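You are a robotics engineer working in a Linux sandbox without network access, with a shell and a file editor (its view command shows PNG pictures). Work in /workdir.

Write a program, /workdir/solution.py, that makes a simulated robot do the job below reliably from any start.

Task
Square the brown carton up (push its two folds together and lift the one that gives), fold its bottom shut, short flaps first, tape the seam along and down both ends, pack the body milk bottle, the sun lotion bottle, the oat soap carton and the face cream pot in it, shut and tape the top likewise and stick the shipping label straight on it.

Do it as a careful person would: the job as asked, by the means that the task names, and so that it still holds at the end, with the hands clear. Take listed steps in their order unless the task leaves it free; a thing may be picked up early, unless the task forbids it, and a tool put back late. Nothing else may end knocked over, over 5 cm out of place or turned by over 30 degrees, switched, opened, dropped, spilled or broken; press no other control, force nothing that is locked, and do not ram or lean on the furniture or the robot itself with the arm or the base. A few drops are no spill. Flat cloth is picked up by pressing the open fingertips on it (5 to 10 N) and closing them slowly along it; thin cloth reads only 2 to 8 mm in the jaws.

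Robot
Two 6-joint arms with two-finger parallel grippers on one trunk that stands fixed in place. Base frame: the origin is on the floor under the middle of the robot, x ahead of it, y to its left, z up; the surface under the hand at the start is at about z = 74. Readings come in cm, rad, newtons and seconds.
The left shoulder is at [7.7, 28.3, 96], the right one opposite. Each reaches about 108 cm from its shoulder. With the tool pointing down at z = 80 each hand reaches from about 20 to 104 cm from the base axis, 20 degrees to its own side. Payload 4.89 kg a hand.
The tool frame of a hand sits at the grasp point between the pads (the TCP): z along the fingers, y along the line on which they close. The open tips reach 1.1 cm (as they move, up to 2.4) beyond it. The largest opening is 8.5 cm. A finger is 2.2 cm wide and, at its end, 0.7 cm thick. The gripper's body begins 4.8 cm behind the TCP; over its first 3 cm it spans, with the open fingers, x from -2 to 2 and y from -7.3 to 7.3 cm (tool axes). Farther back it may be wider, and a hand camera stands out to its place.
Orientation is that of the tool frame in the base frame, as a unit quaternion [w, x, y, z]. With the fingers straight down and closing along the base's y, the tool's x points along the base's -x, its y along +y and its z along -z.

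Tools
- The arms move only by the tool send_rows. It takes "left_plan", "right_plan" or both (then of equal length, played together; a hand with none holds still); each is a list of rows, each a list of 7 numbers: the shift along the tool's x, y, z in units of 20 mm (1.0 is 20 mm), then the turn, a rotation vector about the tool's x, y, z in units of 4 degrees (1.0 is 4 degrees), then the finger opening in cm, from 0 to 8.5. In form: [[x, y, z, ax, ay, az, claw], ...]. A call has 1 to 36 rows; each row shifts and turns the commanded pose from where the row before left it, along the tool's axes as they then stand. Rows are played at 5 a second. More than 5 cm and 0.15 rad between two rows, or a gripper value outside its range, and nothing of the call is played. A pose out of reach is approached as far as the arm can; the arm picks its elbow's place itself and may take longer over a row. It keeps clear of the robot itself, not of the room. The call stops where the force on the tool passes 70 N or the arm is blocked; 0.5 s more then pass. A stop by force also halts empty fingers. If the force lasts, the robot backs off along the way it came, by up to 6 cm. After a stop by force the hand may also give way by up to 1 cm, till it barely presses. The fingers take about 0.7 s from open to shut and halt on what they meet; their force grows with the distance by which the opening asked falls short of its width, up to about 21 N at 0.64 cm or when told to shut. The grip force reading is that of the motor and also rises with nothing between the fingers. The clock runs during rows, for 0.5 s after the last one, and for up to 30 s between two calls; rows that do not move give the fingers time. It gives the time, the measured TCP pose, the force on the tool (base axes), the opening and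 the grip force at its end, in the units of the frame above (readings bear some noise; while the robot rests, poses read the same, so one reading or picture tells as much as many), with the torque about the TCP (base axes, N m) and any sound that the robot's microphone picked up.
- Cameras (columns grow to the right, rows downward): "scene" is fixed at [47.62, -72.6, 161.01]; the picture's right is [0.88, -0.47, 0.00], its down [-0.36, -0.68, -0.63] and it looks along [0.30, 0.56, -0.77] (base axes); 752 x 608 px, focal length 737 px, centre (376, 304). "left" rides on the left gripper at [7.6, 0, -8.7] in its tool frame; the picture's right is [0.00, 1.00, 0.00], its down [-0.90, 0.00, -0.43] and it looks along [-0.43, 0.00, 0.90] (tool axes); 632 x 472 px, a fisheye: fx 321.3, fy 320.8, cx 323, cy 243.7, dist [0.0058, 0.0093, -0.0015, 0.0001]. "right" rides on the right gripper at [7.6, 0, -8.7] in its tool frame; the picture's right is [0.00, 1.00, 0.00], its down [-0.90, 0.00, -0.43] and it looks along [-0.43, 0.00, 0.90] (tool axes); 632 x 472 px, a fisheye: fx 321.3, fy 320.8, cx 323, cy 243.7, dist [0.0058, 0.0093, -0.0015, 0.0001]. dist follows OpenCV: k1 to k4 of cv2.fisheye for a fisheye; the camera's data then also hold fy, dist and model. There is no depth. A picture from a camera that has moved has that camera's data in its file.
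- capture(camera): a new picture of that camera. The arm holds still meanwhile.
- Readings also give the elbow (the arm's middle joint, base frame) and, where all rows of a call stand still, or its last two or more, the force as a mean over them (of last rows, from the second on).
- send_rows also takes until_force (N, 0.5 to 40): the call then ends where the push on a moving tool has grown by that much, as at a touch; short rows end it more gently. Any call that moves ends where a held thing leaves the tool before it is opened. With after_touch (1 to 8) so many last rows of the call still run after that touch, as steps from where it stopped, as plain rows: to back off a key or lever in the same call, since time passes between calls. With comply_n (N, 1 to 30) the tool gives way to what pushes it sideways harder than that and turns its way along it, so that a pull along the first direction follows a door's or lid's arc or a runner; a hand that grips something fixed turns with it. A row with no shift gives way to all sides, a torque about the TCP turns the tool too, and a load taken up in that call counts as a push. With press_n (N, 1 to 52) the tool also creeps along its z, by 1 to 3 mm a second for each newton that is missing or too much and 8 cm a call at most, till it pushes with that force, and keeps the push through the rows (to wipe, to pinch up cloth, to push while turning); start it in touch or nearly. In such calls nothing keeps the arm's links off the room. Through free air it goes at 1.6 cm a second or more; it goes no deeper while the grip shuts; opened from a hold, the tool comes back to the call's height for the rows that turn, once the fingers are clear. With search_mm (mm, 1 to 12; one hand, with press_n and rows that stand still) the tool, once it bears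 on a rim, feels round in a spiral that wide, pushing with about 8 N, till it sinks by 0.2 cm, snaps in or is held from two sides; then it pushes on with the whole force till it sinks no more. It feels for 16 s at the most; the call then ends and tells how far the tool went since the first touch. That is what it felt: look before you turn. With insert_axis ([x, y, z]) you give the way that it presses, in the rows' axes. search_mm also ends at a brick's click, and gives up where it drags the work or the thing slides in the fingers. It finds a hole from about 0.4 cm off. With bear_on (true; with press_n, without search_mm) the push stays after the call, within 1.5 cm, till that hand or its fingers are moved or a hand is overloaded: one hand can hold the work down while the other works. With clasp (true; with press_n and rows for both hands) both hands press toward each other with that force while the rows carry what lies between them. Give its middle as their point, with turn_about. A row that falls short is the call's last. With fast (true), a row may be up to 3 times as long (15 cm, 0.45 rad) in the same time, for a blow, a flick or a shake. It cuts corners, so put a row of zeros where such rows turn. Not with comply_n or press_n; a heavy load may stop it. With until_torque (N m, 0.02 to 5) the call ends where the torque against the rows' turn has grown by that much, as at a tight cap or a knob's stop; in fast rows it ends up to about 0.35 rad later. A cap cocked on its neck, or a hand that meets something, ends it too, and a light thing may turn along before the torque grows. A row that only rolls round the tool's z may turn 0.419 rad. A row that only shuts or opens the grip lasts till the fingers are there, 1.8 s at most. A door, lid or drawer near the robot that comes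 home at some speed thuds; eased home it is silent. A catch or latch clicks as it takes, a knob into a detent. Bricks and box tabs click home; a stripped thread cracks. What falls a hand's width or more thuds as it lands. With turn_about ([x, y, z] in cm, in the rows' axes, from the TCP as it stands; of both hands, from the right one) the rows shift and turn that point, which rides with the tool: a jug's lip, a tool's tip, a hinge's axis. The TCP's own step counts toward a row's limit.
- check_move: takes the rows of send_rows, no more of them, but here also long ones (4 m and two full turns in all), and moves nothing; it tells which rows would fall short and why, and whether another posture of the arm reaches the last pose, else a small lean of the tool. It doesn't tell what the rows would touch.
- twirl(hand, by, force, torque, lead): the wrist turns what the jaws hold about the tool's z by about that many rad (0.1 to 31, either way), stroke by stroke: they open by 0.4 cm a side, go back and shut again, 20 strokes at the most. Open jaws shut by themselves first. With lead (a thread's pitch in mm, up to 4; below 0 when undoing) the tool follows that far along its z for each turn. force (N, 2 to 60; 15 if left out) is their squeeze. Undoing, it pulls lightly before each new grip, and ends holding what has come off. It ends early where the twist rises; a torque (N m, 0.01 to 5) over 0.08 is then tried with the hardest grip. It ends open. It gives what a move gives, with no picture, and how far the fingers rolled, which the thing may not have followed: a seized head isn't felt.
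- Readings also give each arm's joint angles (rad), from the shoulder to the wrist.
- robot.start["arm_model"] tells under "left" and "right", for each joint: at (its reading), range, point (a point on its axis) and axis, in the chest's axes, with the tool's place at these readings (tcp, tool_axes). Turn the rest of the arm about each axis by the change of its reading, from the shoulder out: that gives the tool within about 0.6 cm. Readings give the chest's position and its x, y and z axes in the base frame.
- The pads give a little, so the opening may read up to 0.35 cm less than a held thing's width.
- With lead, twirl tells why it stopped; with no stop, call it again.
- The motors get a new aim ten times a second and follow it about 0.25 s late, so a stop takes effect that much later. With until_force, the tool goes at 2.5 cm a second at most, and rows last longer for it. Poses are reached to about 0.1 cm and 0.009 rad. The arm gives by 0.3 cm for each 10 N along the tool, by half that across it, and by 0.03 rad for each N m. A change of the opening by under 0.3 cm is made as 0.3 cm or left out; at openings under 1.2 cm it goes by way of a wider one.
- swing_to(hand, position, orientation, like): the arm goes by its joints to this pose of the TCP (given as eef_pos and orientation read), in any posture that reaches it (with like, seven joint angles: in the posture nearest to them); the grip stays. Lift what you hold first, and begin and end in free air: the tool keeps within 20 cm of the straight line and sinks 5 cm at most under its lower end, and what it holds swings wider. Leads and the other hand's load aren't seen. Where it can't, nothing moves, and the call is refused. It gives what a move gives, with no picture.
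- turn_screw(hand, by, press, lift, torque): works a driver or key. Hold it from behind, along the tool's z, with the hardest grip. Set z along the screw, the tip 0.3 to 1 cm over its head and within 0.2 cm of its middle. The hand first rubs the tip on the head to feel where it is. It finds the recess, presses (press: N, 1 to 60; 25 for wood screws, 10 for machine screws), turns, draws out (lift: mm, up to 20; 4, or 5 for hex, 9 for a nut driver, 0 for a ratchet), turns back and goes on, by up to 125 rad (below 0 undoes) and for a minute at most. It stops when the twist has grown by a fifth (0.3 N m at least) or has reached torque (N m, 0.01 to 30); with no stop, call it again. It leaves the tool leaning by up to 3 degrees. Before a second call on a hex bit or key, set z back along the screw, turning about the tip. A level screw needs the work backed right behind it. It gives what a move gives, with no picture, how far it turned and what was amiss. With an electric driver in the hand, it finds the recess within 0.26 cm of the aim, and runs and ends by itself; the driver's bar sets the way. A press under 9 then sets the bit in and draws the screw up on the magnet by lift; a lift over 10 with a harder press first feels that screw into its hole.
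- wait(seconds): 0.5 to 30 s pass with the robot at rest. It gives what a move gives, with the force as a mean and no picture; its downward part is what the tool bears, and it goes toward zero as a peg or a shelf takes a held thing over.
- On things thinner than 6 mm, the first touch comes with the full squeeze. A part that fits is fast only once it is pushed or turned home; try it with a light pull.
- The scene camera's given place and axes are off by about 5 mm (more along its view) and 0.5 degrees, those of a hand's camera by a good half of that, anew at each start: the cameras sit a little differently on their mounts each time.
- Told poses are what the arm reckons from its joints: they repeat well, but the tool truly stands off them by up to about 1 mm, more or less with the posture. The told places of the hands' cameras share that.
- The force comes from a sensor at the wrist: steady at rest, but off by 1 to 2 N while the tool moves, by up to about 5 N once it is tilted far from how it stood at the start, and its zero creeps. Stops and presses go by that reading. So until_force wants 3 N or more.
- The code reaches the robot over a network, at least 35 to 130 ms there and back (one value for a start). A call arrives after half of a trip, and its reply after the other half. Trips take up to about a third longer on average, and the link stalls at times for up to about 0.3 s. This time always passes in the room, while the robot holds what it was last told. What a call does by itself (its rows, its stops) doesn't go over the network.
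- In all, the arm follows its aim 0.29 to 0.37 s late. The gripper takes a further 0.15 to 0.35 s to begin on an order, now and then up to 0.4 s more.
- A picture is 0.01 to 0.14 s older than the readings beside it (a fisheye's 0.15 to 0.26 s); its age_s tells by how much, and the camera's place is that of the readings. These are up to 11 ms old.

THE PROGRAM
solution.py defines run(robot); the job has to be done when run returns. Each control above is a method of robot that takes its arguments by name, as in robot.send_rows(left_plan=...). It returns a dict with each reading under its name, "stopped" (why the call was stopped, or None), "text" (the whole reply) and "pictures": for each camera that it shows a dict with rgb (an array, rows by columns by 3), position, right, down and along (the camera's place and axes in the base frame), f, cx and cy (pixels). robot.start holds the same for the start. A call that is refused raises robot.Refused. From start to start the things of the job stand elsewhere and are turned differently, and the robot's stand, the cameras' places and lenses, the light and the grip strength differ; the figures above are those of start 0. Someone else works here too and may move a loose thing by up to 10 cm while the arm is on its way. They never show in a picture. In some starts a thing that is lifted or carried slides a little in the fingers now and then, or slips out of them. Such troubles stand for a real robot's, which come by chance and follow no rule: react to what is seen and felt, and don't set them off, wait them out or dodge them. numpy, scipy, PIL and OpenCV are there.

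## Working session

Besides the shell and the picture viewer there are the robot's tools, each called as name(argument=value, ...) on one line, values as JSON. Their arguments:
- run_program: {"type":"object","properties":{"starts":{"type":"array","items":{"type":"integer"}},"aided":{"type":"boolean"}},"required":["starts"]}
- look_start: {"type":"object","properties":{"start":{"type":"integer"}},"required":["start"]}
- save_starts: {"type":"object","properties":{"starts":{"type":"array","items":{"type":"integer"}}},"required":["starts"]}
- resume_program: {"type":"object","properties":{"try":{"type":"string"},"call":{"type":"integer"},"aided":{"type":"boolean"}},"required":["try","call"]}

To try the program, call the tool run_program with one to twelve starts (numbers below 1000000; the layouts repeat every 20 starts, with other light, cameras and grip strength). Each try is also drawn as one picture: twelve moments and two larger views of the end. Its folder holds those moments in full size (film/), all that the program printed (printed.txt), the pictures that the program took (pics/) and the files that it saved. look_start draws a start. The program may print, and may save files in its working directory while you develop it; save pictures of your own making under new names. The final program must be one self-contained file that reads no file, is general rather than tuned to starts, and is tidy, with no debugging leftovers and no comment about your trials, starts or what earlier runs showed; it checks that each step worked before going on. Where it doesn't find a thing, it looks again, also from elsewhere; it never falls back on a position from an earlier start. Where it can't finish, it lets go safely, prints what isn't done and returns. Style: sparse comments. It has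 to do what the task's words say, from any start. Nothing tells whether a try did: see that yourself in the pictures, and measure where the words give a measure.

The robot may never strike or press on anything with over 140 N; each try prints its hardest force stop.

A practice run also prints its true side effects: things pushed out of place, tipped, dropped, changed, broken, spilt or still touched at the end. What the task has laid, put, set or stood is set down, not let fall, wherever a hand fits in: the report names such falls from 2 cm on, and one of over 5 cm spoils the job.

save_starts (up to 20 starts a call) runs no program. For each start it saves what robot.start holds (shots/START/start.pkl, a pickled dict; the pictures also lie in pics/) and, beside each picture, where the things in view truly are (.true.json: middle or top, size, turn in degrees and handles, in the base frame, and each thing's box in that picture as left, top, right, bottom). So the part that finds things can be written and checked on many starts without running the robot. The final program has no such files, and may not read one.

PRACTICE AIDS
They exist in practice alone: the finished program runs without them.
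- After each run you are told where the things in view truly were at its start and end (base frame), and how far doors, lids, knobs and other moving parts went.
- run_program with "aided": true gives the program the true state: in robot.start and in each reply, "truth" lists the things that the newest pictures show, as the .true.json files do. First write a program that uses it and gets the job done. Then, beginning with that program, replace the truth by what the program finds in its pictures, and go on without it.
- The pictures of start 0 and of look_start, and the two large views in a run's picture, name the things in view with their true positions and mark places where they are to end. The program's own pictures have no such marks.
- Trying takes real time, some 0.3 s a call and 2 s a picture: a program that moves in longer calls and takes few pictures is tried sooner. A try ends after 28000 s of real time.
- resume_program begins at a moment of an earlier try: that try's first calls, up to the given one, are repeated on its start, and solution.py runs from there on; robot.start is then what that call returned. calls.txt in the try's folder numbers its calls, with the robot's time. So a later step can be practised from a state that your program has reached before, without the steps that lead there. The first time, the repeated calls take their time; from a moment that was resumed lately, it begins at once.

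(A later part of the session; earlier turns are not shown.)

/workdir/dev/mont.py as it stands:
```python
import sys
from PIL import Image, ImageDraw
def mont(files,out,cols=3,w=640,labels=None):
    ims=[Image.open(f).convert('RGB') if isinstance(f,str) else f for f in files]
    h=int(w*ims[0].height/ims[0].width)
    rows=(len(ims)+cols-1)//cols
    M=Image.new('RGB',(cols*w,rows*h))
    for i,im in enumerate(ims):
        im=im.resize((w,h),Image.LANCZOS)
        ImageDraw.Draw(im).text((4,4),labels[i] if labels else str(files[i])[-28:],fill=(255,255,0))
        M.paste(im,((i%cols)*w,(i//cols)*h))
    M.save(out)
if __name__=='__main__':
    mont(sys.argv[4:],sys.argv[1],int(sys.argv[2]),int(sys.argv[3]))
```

View /workdir/view/a.png

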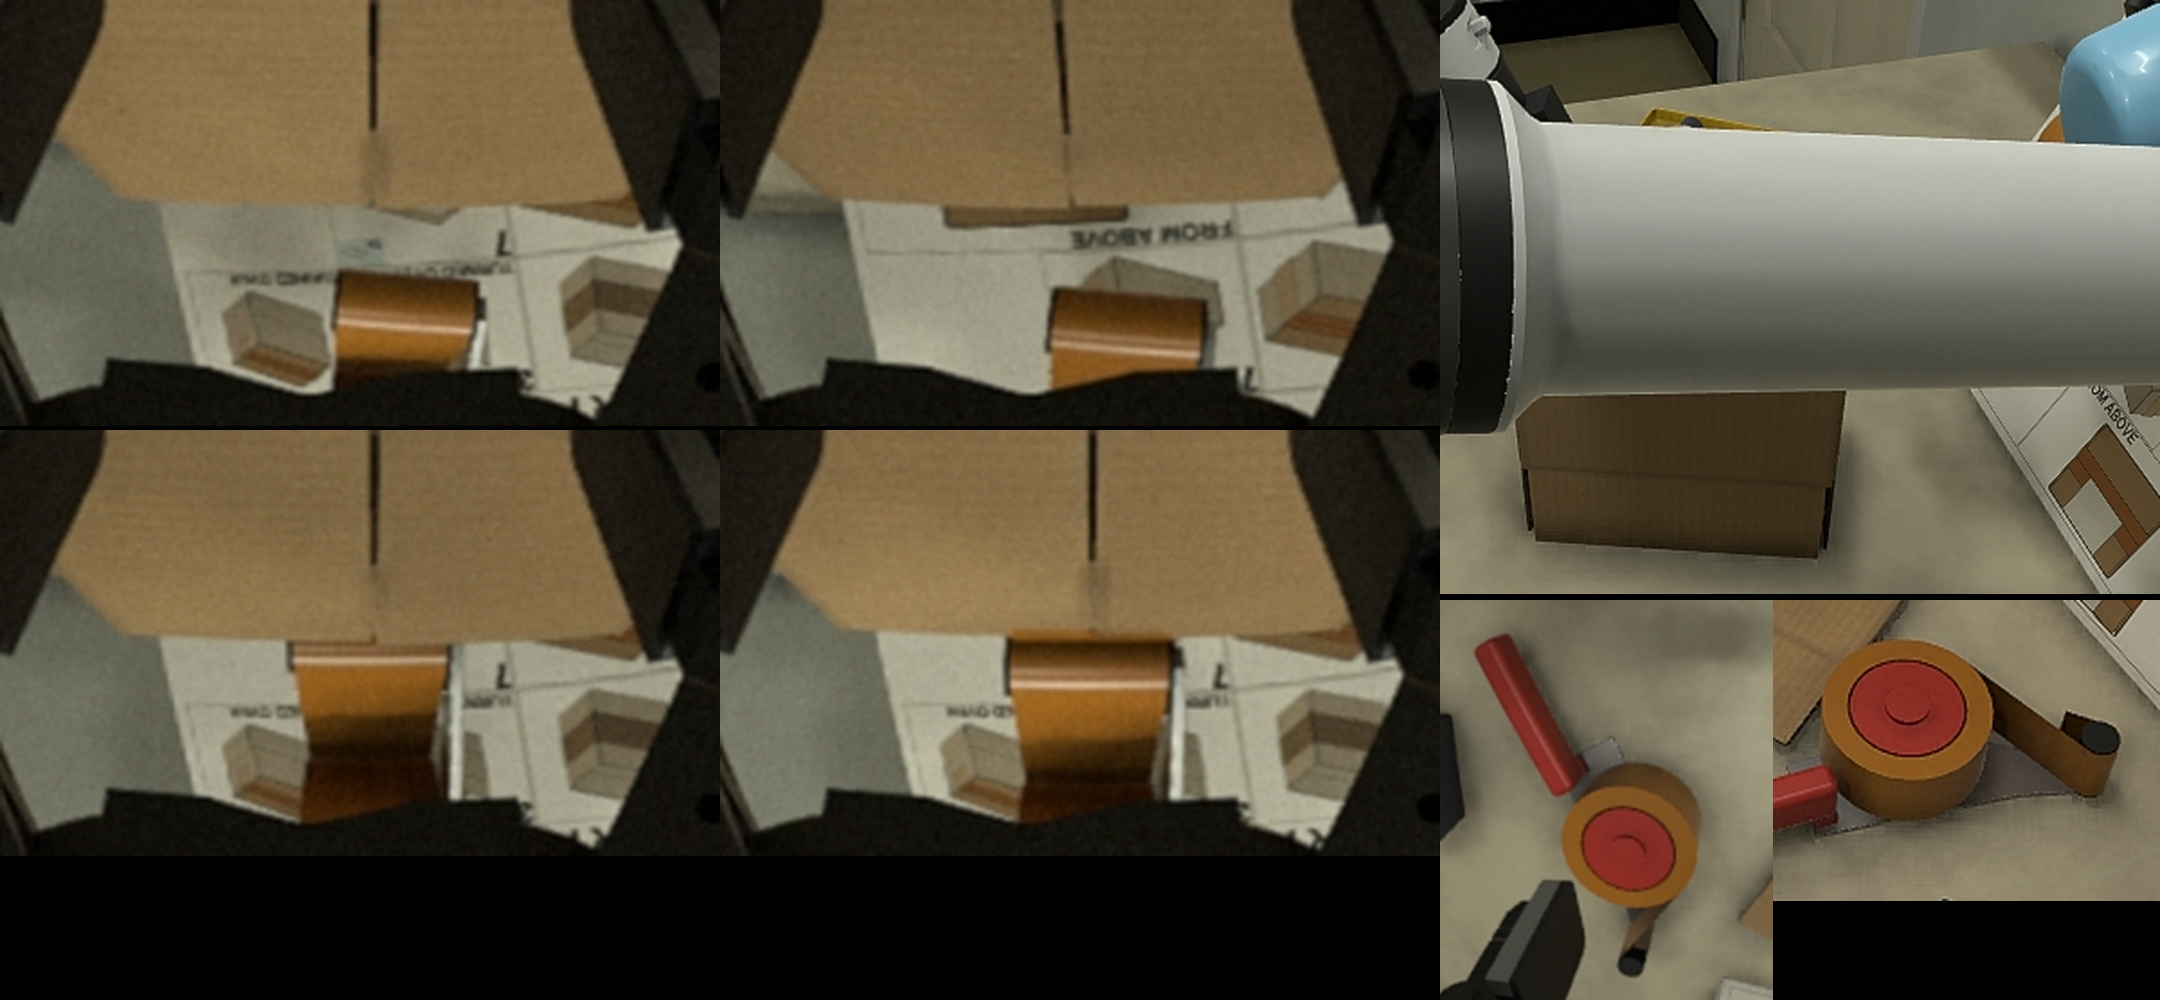

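```bash
cd /workdir; for r in 012 013 014 015; do echo "## $r"; tail -5 runs/$r*/solution.py | head -2 | cut -c1-100; cut -c1-200 runs/$r*/log.txt 2>/dev/null | grep -v "^{" | head -24; done; echo; cut -c1-200 runs/023*/log.txt | head -14
```

```text
## 012

def run(robot):
5 down: l(53.0 19.4 76.2) F(0.5 0.4 1.6) g5.0 r(53.0 -18.9 77.2) F(0.0 0.1 0.3) g5.0 W2 C(54.8 6.2 74.2)-90/0 
7 push: l(53.0 18.2 76.2) F(0.4 31.4 2.6) g5.0 r(53.1 -17.8 77.2) F(0.2 -31.0 -0.5) g5.4 W2 C(54.8 6.2 74.2)-90/0 
9 lift: l(53.0 18.2 76.2) F(0.3 32.7 2.6) g5.0 r(53.2 -17.8 79.0) F(0.2 -31.4 0.9) g5.4 W2 C(54.9 6.1 74.8)-90/3 
11 lift: l(53.0 17.0 76.1) F(0.6 7.2 -1.0) g5.0 r(53.0 -17.2 83.5) F(-0.1 -7.3 2.0) g5.1 W2 C(54.8 5.1 76.8)-90/14 
14 up: l(53.0 12.8 76.3) F(0.3 43.3 -3.8) g5.0 r(53.2 -16.5 90.3) F(-0.5 -34.9 18.4) g5.6 W2 C(54.9 1.6 79.9)-89/29 
16 up: l(53.1 11.8 76.3) F(-0.2 3.2 1.1) g5.0 r(53.4 -17.1 91.5) F(1.3 -3.9 0.1) g5.5 W2 C(55.0 0.6 80.5)-89/31 ['stopped in row 5 (left hand): the force on the tool passed its limit a']
18 press: l(53.2 12.2 76.4) F(-0.4 -0.1 1.8) g5.0 r(53.7 -16.3 92.1) F(0.5 -1.4 -0.2) g6.9 W2 C(55.2 0.7 80.1)-89/33 ['stopped in row 7 (right hand): the force on the tool passed its limit ']
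20 left away: l(53.0 19.3 90.3) F(0.4 0.7 -0.1) g5.0 r(53.7 -16.4 92.1) F(0.4 0.4 -0.6) g5.6 W2 C(55.3 2.7 79.4)-89/29 
23 bend: r(53.0 -7.3 88.0) F(-0.8 -2.7 0.6) g5.0 W2 C(55.9 13.0 78.4)-94/23 
25 bend: r(53.0 -3.6 86.5) F(-0.3 -3.2 2.4) g5.2 W2 C(57.0 17.1 78.0)-97/20 
27 bend: r(53.1 -0.8 85.1) F(-0.6 -5.1 7.7) g5.4 W2 C(57.2 20.3 77.6)-97/17 
31 back: l(53.0 19.3 90.3) F(0.1 0.9 -0.4) g5.0 r(53.0 -7.5 88.3) F(0.3 0.6 -0.3) g5.0 W2  
## 013
        for s in (0.4, 0.85):
            for zr in (74.55, 74.75, 74.95):
6 tl4 s0.4 z74.55: l(53.1 18.4 76.3) F(0.2 9.8 0.9) g5.0 r(53.0 -18.1 77.4) F(0.1 -9.1 -0.8) g5.2 W2 C(54.9 6.2 74.2)-90/0 
8       lift: l(53.0 18.4 76.3) F(0.5 9.7 0.5) g5.0 r(53.1 -18.0 78.9) F(0.3 -9.2 -0.3) g5.2 W2 C(54.9 6.2 74.6)-90/2 
12 tl4 s0.4 z74.75: l(53.1 18.4 76.3) F(0.0 10.0 0.8) g5.0 r(53.0 -18.1 77.6) F(0.2 -9.3 0.0) g5.2 W2 C(54.9 6.1 74.2)-90/0 
14       lift: l(53.0 18.4 76.3) F(-0.2 10.7 0.8) g5.0 r(53.0 -18.0 79.1) F(0.2 -9.8 -0.5) g5.2 W4 C(54.8 6.2 74.5)-90/2 
18 tl4 s0.4 z74.95: l(53.1 18.3 76.3) F(1.1 9.7 0.4) g5.0 r(53.1 -18.1 77.9) F(0.6 -9.8 -0.9) g5.2 W2 C(54.9 6.1 74.2)-90/0 
20       lift: l(53.0 18.4 76.3) F(0.9 10.6 0.0) g5.0 r(53.0 -18.0 79.4) F(0.6 -10.2 -0.8) g5.2 W2 C(54.9 6.2 74.6)-90/2 
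23 tl4 s0.8 z74.55: l(53.0 18.2 76.3) F(0.2 21.7 2.8) g5.0 r(53.1 -18.1 77.6) F(0.1 -21.1 -0.2) g5.3 W2 C(54.9 6.1 74.2)-90/0 
25       lift: l(53.0 18.2 76.3) F(-0.1 21.8 3.3) g5.0 r(53.1 -17.9 79.1) F(0.4 -21.5 0.5) g5.3 W8 C(54.9 6.1 74.2)-90/0 
29 tl4 s0.8 z74.75: l(53.0 18.3 76.3) F(-0.7 22.0 1.8) g5.0 r(53.1 -18.0 77.8) F(0.4 -21.0 -0.2) g5.3 W2 C(54.9 6.1 74.2)-90/0 
31       lift: l(53.0 18.2 76.3) F(-0.3 20.9 1.6) g5.0 r(53.1 -17.9 79.3) F(-0.2 -19.6 0.9) g5.3 W8 C(55.0 6.1 74.2)-90/0 
35 tl4 s0.8 z74.95: l(53.1 18.3 76.3) F(-0.3 21.7 1.2) g5.0 r(53.1 -18.0 78.0) F(0.1 -20.5 -0.3) g5.3 W2 C(54.9 6.1 74.2)-90/0 
38       lift: l(53.1 18.3 76.3) F(-0.4 21.0 1.2) g5.0 r(53.1 -17.9 79.5) F(0.0 -19.2 0.9) g5.3 W8 C(54.9 6.1 74.2)-90/0 
41 tl0 s0.4 z74.55: l(53.0 18.2 76.2) F(0.0 11.1 0.8) g5.0 r(53.1 -18.1 77.6) F(0.1 -10.1 -0.5) g5.2 W2 C(54.9 6.2 74.2)-90/0 
43       lift: l(53.0 18.2 76.2) F(-0.4 11.2 0.7) g5.0 r(53.1 -18.0 79.1) F(0.2 -9.7 -0.3) g5.2 W2 C(54.9 6.2 74.6)-90/2 
47 tl0 s0.4 z74.75: l(53.0 18.3 76.2) F(1.0 10.8 1.0) g5.0 r(53.0 -18.1 77.8) F(0.4 -10.3 -0.9) g5.2 W2 C(54.9 6.2 74.2)-90/0 
49       lift: l(53.0 18.3 76.2) F(1.3 10.8 0.7) g5.0 r(53.1 -18.0 79.3) F(0.2 -9.9 -0.1) g5.2 W2 C(54.9 6.2 74.6)-90/2 
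53 tl0 s0.4 z74.95: l(53.0 18.2 76.2) F(-0.3 10.0 1.9) g5.0 r(53.1 -18.1 78.0) F(0.1 -9.4 -0.5) g5.2 W2 C(54.9 6.2 74.2)-90/0 
55       lift: l(53.0 18.2 76.2) F(-0.1 10.2 1.2) g5.1 r(53.1 -18.0 79.6) F(0.5 -10.0 -0.7) g5.2 W2 C(55.0 6.2 74.6)-90/2 
58 tl0 s0.8 z74.55: l(53.1 18.1 76.3) F(-0.1 22.5 1.3) g5.0 r(53.1 -18.0 77.7) F(0.3 -21.7 -0.4) g5.3 W2 C(55.0 6.1 74.2)-90/0 
60       lift: l(53.1 18.1 76.3) F(-0.3 22.7 1.7) g5.0 r(53.1 -17.9 79.3) F(0.2 -21.1 1.3) g5.3 W8 C(55.0 6.1 74.2)-90/0 
64 tl0 s0.8 z74.75: l(53.0 18.1 76.2) F(-0.3 22.7 1.7) g5.0 r(53.1 -18.0 77.9) F(0.3 -21.4 -0.2) g5.3 W2 C(55.1 6.1 74.2)-90/0 
66       lift: l(53.0 18.1 76.2) F(0.0 22.7 2.1) g5.1 r(53.1 -17.9 79.5) F(0.4 -21.4 1.4) g5.3 W8 C(55.1 6.1 74.2)-90/0 
70 tl0 s0.8 z74.95: l(53.0 18.1 76.2) F(0.5 22.2 1.6) g5.0 r(53.1 -18.0 78.2) F(0.4 -21.0 -0.1) g5.3 W2 C(55.1 6.1 74.2)-90/0 
72       lift: l(53.0 18.1 76.2) F(0.4 21.1 1.9) g5.0 r(53.1 -17.9 79.8) F(-0.2 -20.0 1.2) g5.3 W8 C(55.1 6.0 74.2)-90/0 
## 014
    both(A, [hold(e + Z, Y, 10.9, 45), hold(e, Y, 10.9, 45)], step=0.8); show(A, 'set', tq=True)
    both(A, [hold(e, Y, 13.5, 45), hold(e + 6 * Z, Y, 18, 20), hold(e + 20 * Z, Y, 18, 0)]); show(A,
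5 down: l(53.0 19.2 76.2) F(0.3 0.1 1.1) g5.0 r(53.0 -19.1 77.6) F(0.4 0.3 0.3) g5.0 W2 C(54.8 6.2 74.2)-90/0 
7 push: l(53.0 18.2 76.3) F(0.6 31.2 2.7) g5.0 r(53.1 -18.0 77.7) F(0.0 -30.5 -0.1) g5.4 W3 C(54.8 6.0 74.2)-90/0 
9 lift: l(53.0 18.1 76.3) F(0.0 28.0 2.5) g5.0 r(53.1 -17.9 79.9) F(-0.4 -26.2 2.8) g5.3 W11 C(54.8 5.9 74.2)-90/0 
12 lift: l(53.0 16.5 76.2) F(0.0 5.9 -0.1) g5.0 r(53.1 -17.3 85.7) F(0.1 -5.9 1.4) g5.0 W36 C(54.8 4.2 74.2)-90/0 
15 up: l(53.0 11.7 76.4) F(0.6 5.0 -1.6) g5.0 r(53.0 -15.1 91.0) F(0.4 -3.5 3.5) g5.0 W72 C(54.8 -1.0 74.4)-90/1 
17 up: l(52.9 8.8 76.4) F(0.8 2.4 -3.6) g5.0 r(53.1 -10.7 91.6) F(-0.8 -0.1 10.2) g5.0 W102 C(54.8 -4.5 74.8)-90/3 
19 press: l(53.0 9.2 76.3) F(0.4 2.2 -1.6) g5.0 r(53.1 -8.9 90.7) F(0.4 0.0 4.1) g5.0 W110 C(54.8 -4.8 74.3)-90/0 
21 left away: l(53.0 23.2 90.4) F(0.8 1.3 -0.2) g5.0 r(53.0 -8.9 90.6) F(1.2 -0.3 1.9) g5.0 W110 C(54.8 -4.8 74.2)-90/0 
23 bend: r(53.0 -4.6 89.5) F(-0.2 -1.3 1.1) g5.0 W121 C(54.8 -3.1 74.2)-90/0 
25 bend: r(53.1 -0.6 87.6) F(0.2 -0.8 1.2) g5.0 W133 C(54.9 -1.6 74.2)-91/0 
28 bend: r(53.2 2.1 87.1) F(-0.3 -10.8 30.8) g5.2 W135 C(55.1 0.5 74.2)-91/0 
30 back: l(53.0 23.2 90.4) F(0.5 1.0 -0.3) g5.0 r(53.0 -1.1 87.9) F(0.1 0.2 0.7) g4.9 W131 C(54.9 -1.2 74.2)-90/0 
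36 beside: l(54.0 14.2 82.8) F(0.2 2.5 -0.2) g5.0 r(54.0 -16.7 82.8) F(1.3 0.2 -0.5) g4.9 W88 C(54.8 0.4 74.2)-91/0 
38 clasp: l(54.0 12.1 82.8) F(0.3 18.4 -0.2) T[-0.13, -0.01, -0.21] g5.0 r(54.0 -14.6 82.8) F(0.6 -15.3 -0.6) T[-0.1, -0.08, -0.1] g5.0 W90 C(54.9 -1.3 74.2)-90/0 
44 tip: l(59.8 13.3 91.9) F(-1.1 14.0 0.7) T[0.02, -0.15, -0.11] g5.1 r(59.8 -13.3 91.8) F(1.0 -13.9 -0.9) T[-0.15, 0.01, 0.18] g5.0 W90 C(51.1 0.0 90.9)-90/90 
46 set: l(59.8 13.3 87.7) F(-1.3 14.7 0.5) T[0.01, -0.16, -0.07] g5.1 r(59.7 -13.4 87.5) F(0.7 -14.0 -0.3) T[-0.18, -0.04, 0.2] g5.0 W90 C(51.1 0.0 86.7)-90/90 
49 free: l(58.8 20.0 108.0) F(0.0 0.6 -0.5) g5.0 r(58.8 -19.9 107.9) F(0.3 0.6 -0.4) g4.9 W90 C(51.1 0.0 86.6)-90/90 
## 015
    for ps in ((10, 20), (35, 50), (65, 80), (90,), (94,)):
        both(A, [L(p) for p in ps], step=1.0); show(A, 'long %d' % ps[-1])
54 grip: l(58.8 11.2 97.5) F(-0.2 1.7 1.0) g0.4 r(58.8 -11.1 97.5) F(0.3 -1.9 -0.3) g0.4 W90 C(51.1 0.0 86.6)-90/90 
58 turned: l(48.3 3.8 97.5) F(-0.3 0.4 0.3) g0.4 r(69.3 -3.7 97.6) F(0.3 -0.4 -0.5) g0.4 W89 C(56.2 -7.2 86.7)-19/90 
61 let go: l(48.3 3.8 105.0) F(0.6 -0.1 -0.1) g4.0 r(69.3 -3.7 105.1) F(0.1 -0.2 -0.4) g4.0 W89 C(56.1 -7.2 86.6)-19/90 
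65 outside: l(46.8 4.3 98.7) F(-0.2 0.7 0.5) g0.0 r(70.8 -4.3 98.8) F(0.6 -0.4 -0.3) g0.0 W89 C(56.1 -7.2 86.6)-19/90 
68 short 90: l(52.7 2.2 94.3) F(-2.7 0.6 5.2) g0.0 r(65.0 -2.1 94.4) F(1.5 -1.0 4.1) g0.0 W89 Lb84 Rb84 C(56.5 -7.3 86.6)-19/90 
70 short 105: l(52.5 2.3 93.4) F(3.8 -1.2 4.9) g0.0 r(65.2 -2.1 93.5) F(-3.1 1.4 3.9) g0.0 W89 Lb99 Rb98 C(56.5 -7.2 86.6)-19/90 
71 short 120: l(52.2 2.4 92.5) F(1.2 0.0 5.5) g0.0 r(65.4 -2.2 92.5) F(-1.8 -0.5 3.9) g0.0 W89 Lb116 Rb113 C(56.5 -7.2 86.6)-19/90 
72 short 135: l(51.9 2.5 91.5) F(2.0 0.0 5.5) g0.0 r(65.8 -2.4 91.5) F(-1.1 0.2 4.4) g0.0 W89 Lb133 Rb127 C(56.5 -7.2 86.6)-19/90 
73 short 142: l(51.6 2.6 91.1) F(3.4 -0.7 4.0) g0.0 r(66.0 -2.5 91.0) F(-2.1 -0.2 3.6) g0.0 W89 Lb140 Rb134 C(56.5 -7.2 86.6)-19/90 
75 short off: l(52.0 2.4 97.4) F(0.1 0.4 -0.5) g0.0 r(65.6 -2.4 97.5) F(-0.2 -0.1 -0.5) g0.0 W89 Lb74 Rb70 C(56.5 -7.3 86.6)-19/90 
77 short off: l(51.4 2.6 105.4) F(0.3 0.7 -0.6) g0.0 r(66.2 -2.6 105.4) F(-0.1 -0.3 -0.4) g0.0 W89 Lb74 Rb70 C(56.5 -7.3 86.6)-19/90 
81 outside: l(62.2 9.2 98.5) F(0.5 1.8 0.3) g5.0 r(55.4 -9.1 98.6) F(-0.2 -0.7 0.3) g5.0 W89 Lb74 Rb70 C(56.4 -7.3 86.6)-20/90 
82 long 20: l(62.0 8.5 98.7) F(13.3 35.6 0.2) g5.1 r(55.9 -8.3 98.5) F(-13.4 -34.5 1.2) g5.1 W90 Fb9 Bb8 Lb74 Rb70 C(56.7 -7.2 86.6)-20/90 
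84 long 50: l(62.1 8.6 98.6) F(2.7 6.7 2.8) g5.0 r(56.0 -8.2 98.6) F(-3.0 -7.5 3.7) g4.9 W90 Fb9 Bb8 Lb74 Rb70 C(56.8 -7.2 86.6)-20/90 ['stopped in row 4 (left hand): the force on the tool passed its 
85 long 80: l(62.2 8.7 98.6) F(2.5 6.3 4.4) g5.0 r(56.1 -8.1 98.5) F(-4.4 -6.8 4.2) g4.8 W90 Fb9 Bb8 Lb74 Rb71 Bt2 C(56.9 -7.0 86.6)-20/90 ['stopped in row 5 (right hand): the force on the tool passed
87 long 90: l(62.4 8.8 98.4) F(3.6 6.9 1.2) g5.2 r(56.3 -8.0 98.3) F(-2.3 -5.9 2.4) g5.0 W90 Fb9 Bb8 Lb74 Rb71 Bt2 C(57.0 -6.9 86.7)-20/90 ['stopped in row 5 (right hand): the force on the tool passed
88 long 94: l(62.5 9.0 98.4) F(1.5 8.6 5.8) g4.9 r(56.4 -8.0 98.1) F(-4.7 -7.6 4.9) g4.7 W90 Fb9 Bb8 Lb74 Rb71 Bt2 C(57.1 -6.8 86.6)-20/90 ['stopped in row 5 (right hand): the force on the tool passed
91 long off: l(62.6 8.9 98.3) F(0.4 6.6 2.8) g4.8 r(56.6 -8.0 98.0) F(-1.9 -5.7 1.9) g4.9 W90 Fb9 Bb8 Lb74 Rb72 C(57.1 -6.8 86.6)-20/90 

289 beside: l(62.6 13.0 87.3) F(0.5 2.3 0.2) g5.0 r(54.1 -11.2 87.2) F(1.6 -0.5 -0.5) g5.0 W88 Fb90 Bb90 Lb94 Rb91 C(56.6 -6.6 86.6)-19/90 
291 clasp: l(61.6 10.2 87.3) F(4.5 14.8 -1.5) g5.0 r(55.1 -8.3 87.2) F(-3.2 -13.3 0.1) g5.0 W88 Fb90 Bb90 Lb94 Rb91 C(56.6 -6.5 86.6)-19/90 
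297 tip: l(66.0 9.1 92.7) F(3.8 11.4 0.2) g5.0 r(59.5 -9.4 92.6) F(-4.1 -11.6 -0.8) g5.0 W88 Fb90 Bb90 Lb92 Rb90 C(59.7 -7.2 91.7)55/90 
299 set: l(66.0 9.0 86.7) F(4.1 10.1 7.7) g5.1 r(59.4 -9.5 86.3) F(-5.4 -13.6 2.0) g5.1 W88 Fb90 Bb90 Lb92 Rb90 C(59.6 -7.3 85.5)71/88 
301 free: l(66.8 13.0 101.2) F(-1.1 0.1 1.3) g5.0 r(57.7 -13.2 101.1) F(0.6 0.0 -1.0) g5.0 W88 Fb90 Bb90 Lb92 Rb90 C(59.6 -7.3 85.3)71/88 
306 beside: l(64.3 12.8 86.0) F(1.2 3.8 -0.5) g5.0 r(55.9 -11.5 85.8) F(0.9 -1.0 -0.5) g5.0 W88 Fb90 Bb90 Lb92 Rb90 C(59.6 -7.3 85.3)71/88 
308 clasp: l(63.3 10.0 86.0) F(4.2 15.8 -0.1) g5.0 r(57.0 -8.6 85.9) F(-1.8 -13.6 1.9) g5.1 W88 Fb90 Bb90 Lb92 Rb90 C(59.7 -7.3 85.5)69/89 
313 tip: l(65.8 9.1 91.0) F(2.3 12.3 1.6) g5.0 r(59.5 -9.5 90.8) F(-2.6 -12.4 -1.9) g5.1 W88 Fb90 Bb90 Lb91 Rb90 C(59.8 -7.3 88.5)160/89 
316 set: l(65.8 9.2 81.6) F(1.6 11.4 2.9) g5.0 r(59.5 -9.4 81.5) F(-2.0 -11.3 0.6) g5.1 W88 Fb90 Bb90 Lb91 Rb90 C(59.8 -7.3 79.2)160/89 
319 free: l(66.7 13.0 101.1) F(0.0 0.1 0.3) g5.0 r(57.6 -13.2 101.1) F(0.5 0.1 -0.7) g5.0 W88 Fb90 Bb90 C(59.8 -7.3 79.2)160/90 
{'name': 'brown carton', 'centre': [59.8, -7.3, 79.2], 'size': [22.0, 10.1, 0.4], 'yaw': 160.0, 'tilt': 90, 'foot_top_z': [74.2, 84.3]} {'name': 'brown carton back wall', 'centre': [64.6, 7.3, 79.2], 
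321 inside: l(63.8 5.1 91.8) F(-0.8 0.8 -0.1) g5.0 r(60.2 -5.1 91.6) F(0.2 -0.3 -0.4) g5.0 W88 Fb90 Bb90 Lb91 C(59.8 -7.3 79.2)160/90 
323 spread -30: l(65.1 8.9 91.2) F(-5.3 -7.4 1.1) g5.0 r(58.9 -8.9 91.1) F(4.3 7.5 -0.8) g5.0 W88 Fb90 Bb90 Lb90 Ft-26 Bt-29 C(59.7 -7.6 79.2)161/90 
325 spread -70: l(66.1 11.8 89.0) F(-2.1 -4.8 4.3) g5.0 r(57.9 -11.8 88.8) F(1.4 4.9 3.3) g5.0 W88 Fb90 Bb90 Lb90 Ft-68 Bt-69 C(59.7 -7.7 79.2)161/90 
```

```bash
cd /workdir; cut -c1-250 runs/028*/log.txt | head -14; python3 dev/mont.py view/a.png 4 480 runs/028*/pics/2[3-6]*_right.png runs/028*/pics/262_scene.png runs/031*/pics/271_left.png runs/031*/pics/278_left.png runs/031*/pics/297_left.png runs/031*/pics/299_scene.png; cut -c1-200 runs/031*/log.txt | head -30
```

```text
488 front: r(51.6 -53.0 83.6) F(1.5 0.6 -0.2) g3.0 Wr88 Ft90 Bt90 Lt90 Rt90 C(59.8 -9.7 79.2)163/90 
492 in: r(51.6 -48.3 82.1) F(1.3 0.4 -0.4) g3.0 Wr88 Bb90 Rb90 Ft90 Bt90 Lt90 Rt90 C(59.8 -9.7 79.2)163/90 
495 pinch: r(51.6 -48.1 82.7) F(-1.0 5.7 13.4) T[0.48, -0.35, 0.03] g0.0 Wr88 Bb90 Rb90 Ft90 Bt90 Lt90 Rt90 C(59.8 -9.7 79.2)163/90 
{'name': 'shipping label', 'centre': [56.3, -44.0, 82.0], 'size': [7.6, 11.4, 0.0], 'yaw': -90.0, 'tilt': 0, 'foot_top_z': [81.5, 82.6]}
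499 lift: r(51.6 -48.3 83.5) F(1.2 0.6 -0.5) T[0.04, 0.03, 0.14] g0.0 Wr88 Bb90 Rb90 Ft90 Bt90 Lt90 Rt90 C(59.8 -9.7 79.2)163/90 
{'name': 'shipping label', 'centre': [56.3, -44.2, 82.4], 'size': [7.6, 11.4, 0.0], 'yaw': -90.0, 'tilt': 10, 'foot_top_z': [81.4, 83.3]}
502 lift: r(51.6 -48.2 85.0) F(1.1 0.5 -0.7) T[0.05, 0.01, 0.11] g0.0 Wr88 Bb90 Rb90 Ft90 Bt90 Lt90 Rt90 C(59.8 -9.7 79.2)163/90 
{'name': 'shipping label', 'centre': [56.3, -44.4, 83.1], 'size': [7.6, 11.4, 0.0], 'yaw': -90.0, 'tilt': 25, 'foot_top_z': [81.4, 84.8]}
507 lift: r(51.7 -48.2 87.5) F(1.6 0.7 -0.9) T[0.06, 0.05, 0.18] g0.0 Wr88 Bb90 Rb90 Ft90 Bt90 Lt90 Rt90 C(59.8 -9.7 79.2)163/90 
{'name': 'shipping label', 'centre': [56.2, -45.0, 84.6], 'size': [7.6, 11.4, 0.0], 'yaw': -89.0, 'tilt': 35, 'foot_top_z': [81.6, 87.5]}
512 lift: r(51.6 -50.1 92.5) F(1.2 0.5 -0.6) T[0.05, 0.02, 0.12] g0.0 Wr88 Bb90 Rb90 Ft90 Bt90 Lt90 Rt90 C(59.8 -9.7 79.2)163/90 
{'name': 'shipping label', 'centre': [56.1, -46.8, 89.6], 'size': [7.6, 11.4, 0.0], 'yaw': -89.0, 'tilt': 35, 'foot_top_z': [86.6, 92.5]}
530 open: l(63.4 1.6 91.7) F(0.4 0.4 0.5) g6.0 r(55.4 -8.2 86.8) F(1.5 0.2 -0.1) g1.0 W88 Fb90 Ft90 Bt90 Lt90 Rt90 C(59.8 -9.7 79.2)163/90 
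   s -0.1 n -3.7 z 0.92 {'yaw': -108.0, 'tilt': 8, 'foot_top_z': [84.4, 86.3]}
535 pin: l(61.6 -4.1 86.7) F(0.1 0.2 0.7) g6.0 r(55.4 -8.2 86.8) F(1.5 0.2 -0.1) g1.0 W88 Fb90 Ft90 Bt90 Lt90 Rt90 C(59.8 -9.7 79.2)163/90 
   s -0.1 n -3.6 z 0.92 {'yaw': -107.0, 'tilt': 16, 'foot_top_z': [84.5, 86.2]}
537 pin: l(61.6 -4.2 86.7) F(-1.1 0.9 10.5) g6.1 r(55.4 -8.2 86.8) F(1.6 0.2 -0.1) g1.0 W88 Fb90 Ft90 Bt90 Lt90 Rt90 C(59.8 -9.7 79.2)163/90 
   s -0.1 n -3.7 z 0.92 {'yaw': -107.0, 'tilt': 16, 'foot_top_z': [84.5, 86.4]}
540 back: l(61.6 -4.2 86.7) F(-1.0 1.0 10.5) g6.1 r(55.0 -9.2 86.8) F(1.2 0.6 -0.4) g1.0 W88 Fb90 Ft90 Bt90 Lt90 Rt90 C(59.8 -9.7 79.2)163/90 
   s -0.1 n -3.7 z 0.72 {'yaw': -107.0, 'tilt': 9, 'foot_top_z': [84.5, 85.9]}
542 back: l(61.6 -4.2 86.7) F(-1.0 0.9 10.4) g6.0 r(54.8 -10.1 86.9) F(1.7 0.5 -0.2) g1.0 W88 Fb90 Ft90 Bt90 Lt90 Rt90 C(59.8 -9.7 79.2)163/90 
   s -0.1 n -3.7 z 0.22 {'yaw': -107.0, 'tilt': 6, 'foot_top_z': [84.5, 84.9]}
545 back: l(61.6 -4.2 86.7) F(-0.9 0.9 10.4) g6.0 r(53.9 -13.0 86.8) F(1.6 0.5 -0.4) g1.0 W88 Fb90 Ft90 Bt90 Lt90 Rt90 C(59.8 -9.7 79.2)163/90 
   s -0.1 n -3.7 z 0.12 {'yaw': -107.0, 'tilt': 4, 'foot_top_z': [84.5, 84.8]}
549 up: l(61.6 -4.2 91.7) F(-0.1 -0.4 0.0) g6.0 r(53.9 -13.0 86.8) F(1.6 0.5 -0.4) g1.0 W88 Fb90 Ft90 Bt90 Lt90 Rt90 C(59.8 -9.7 79.2)163/90 
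   s -0.1 n -3.7 z 0.02 {'yaw': -107.0, 'tilt': 0, 'foot_top_z': [84.5, 84.5]}
553 press: l(60.6 -7.5 86.7) F(-1.3 0.6 12.4) g6.1 r(53.9 -12.9 86.8) F(1.6 0.4 -0.4) g1.0 W88 Fb90 Ft90 Bt90 Lt90 Rt90 C(59.8 -9.7 79.2)163/90 
   s -0.1 n -3.7 z 0.02 {'yaw': -107.0, 'tilt': 0, 'foot_top_z': [84.5, 84.5]}
557 up: l(61.3 -5.1 94.6) F(0.2 0.8 0.3) g6.0 r(53.9 -13.0 86.8) F(1.6 0.4 -0.4) g1.0 W88 Fb90 Ft90 Bt90 Lt90 Rt90 C(59.9 -9.7 79.2)163/90 
   s -0.1 n -3.7 z 0.02 {'yaw': -107.0, 'tilt': 0, 'foot_top_z': [84.5, 84.5]}
```

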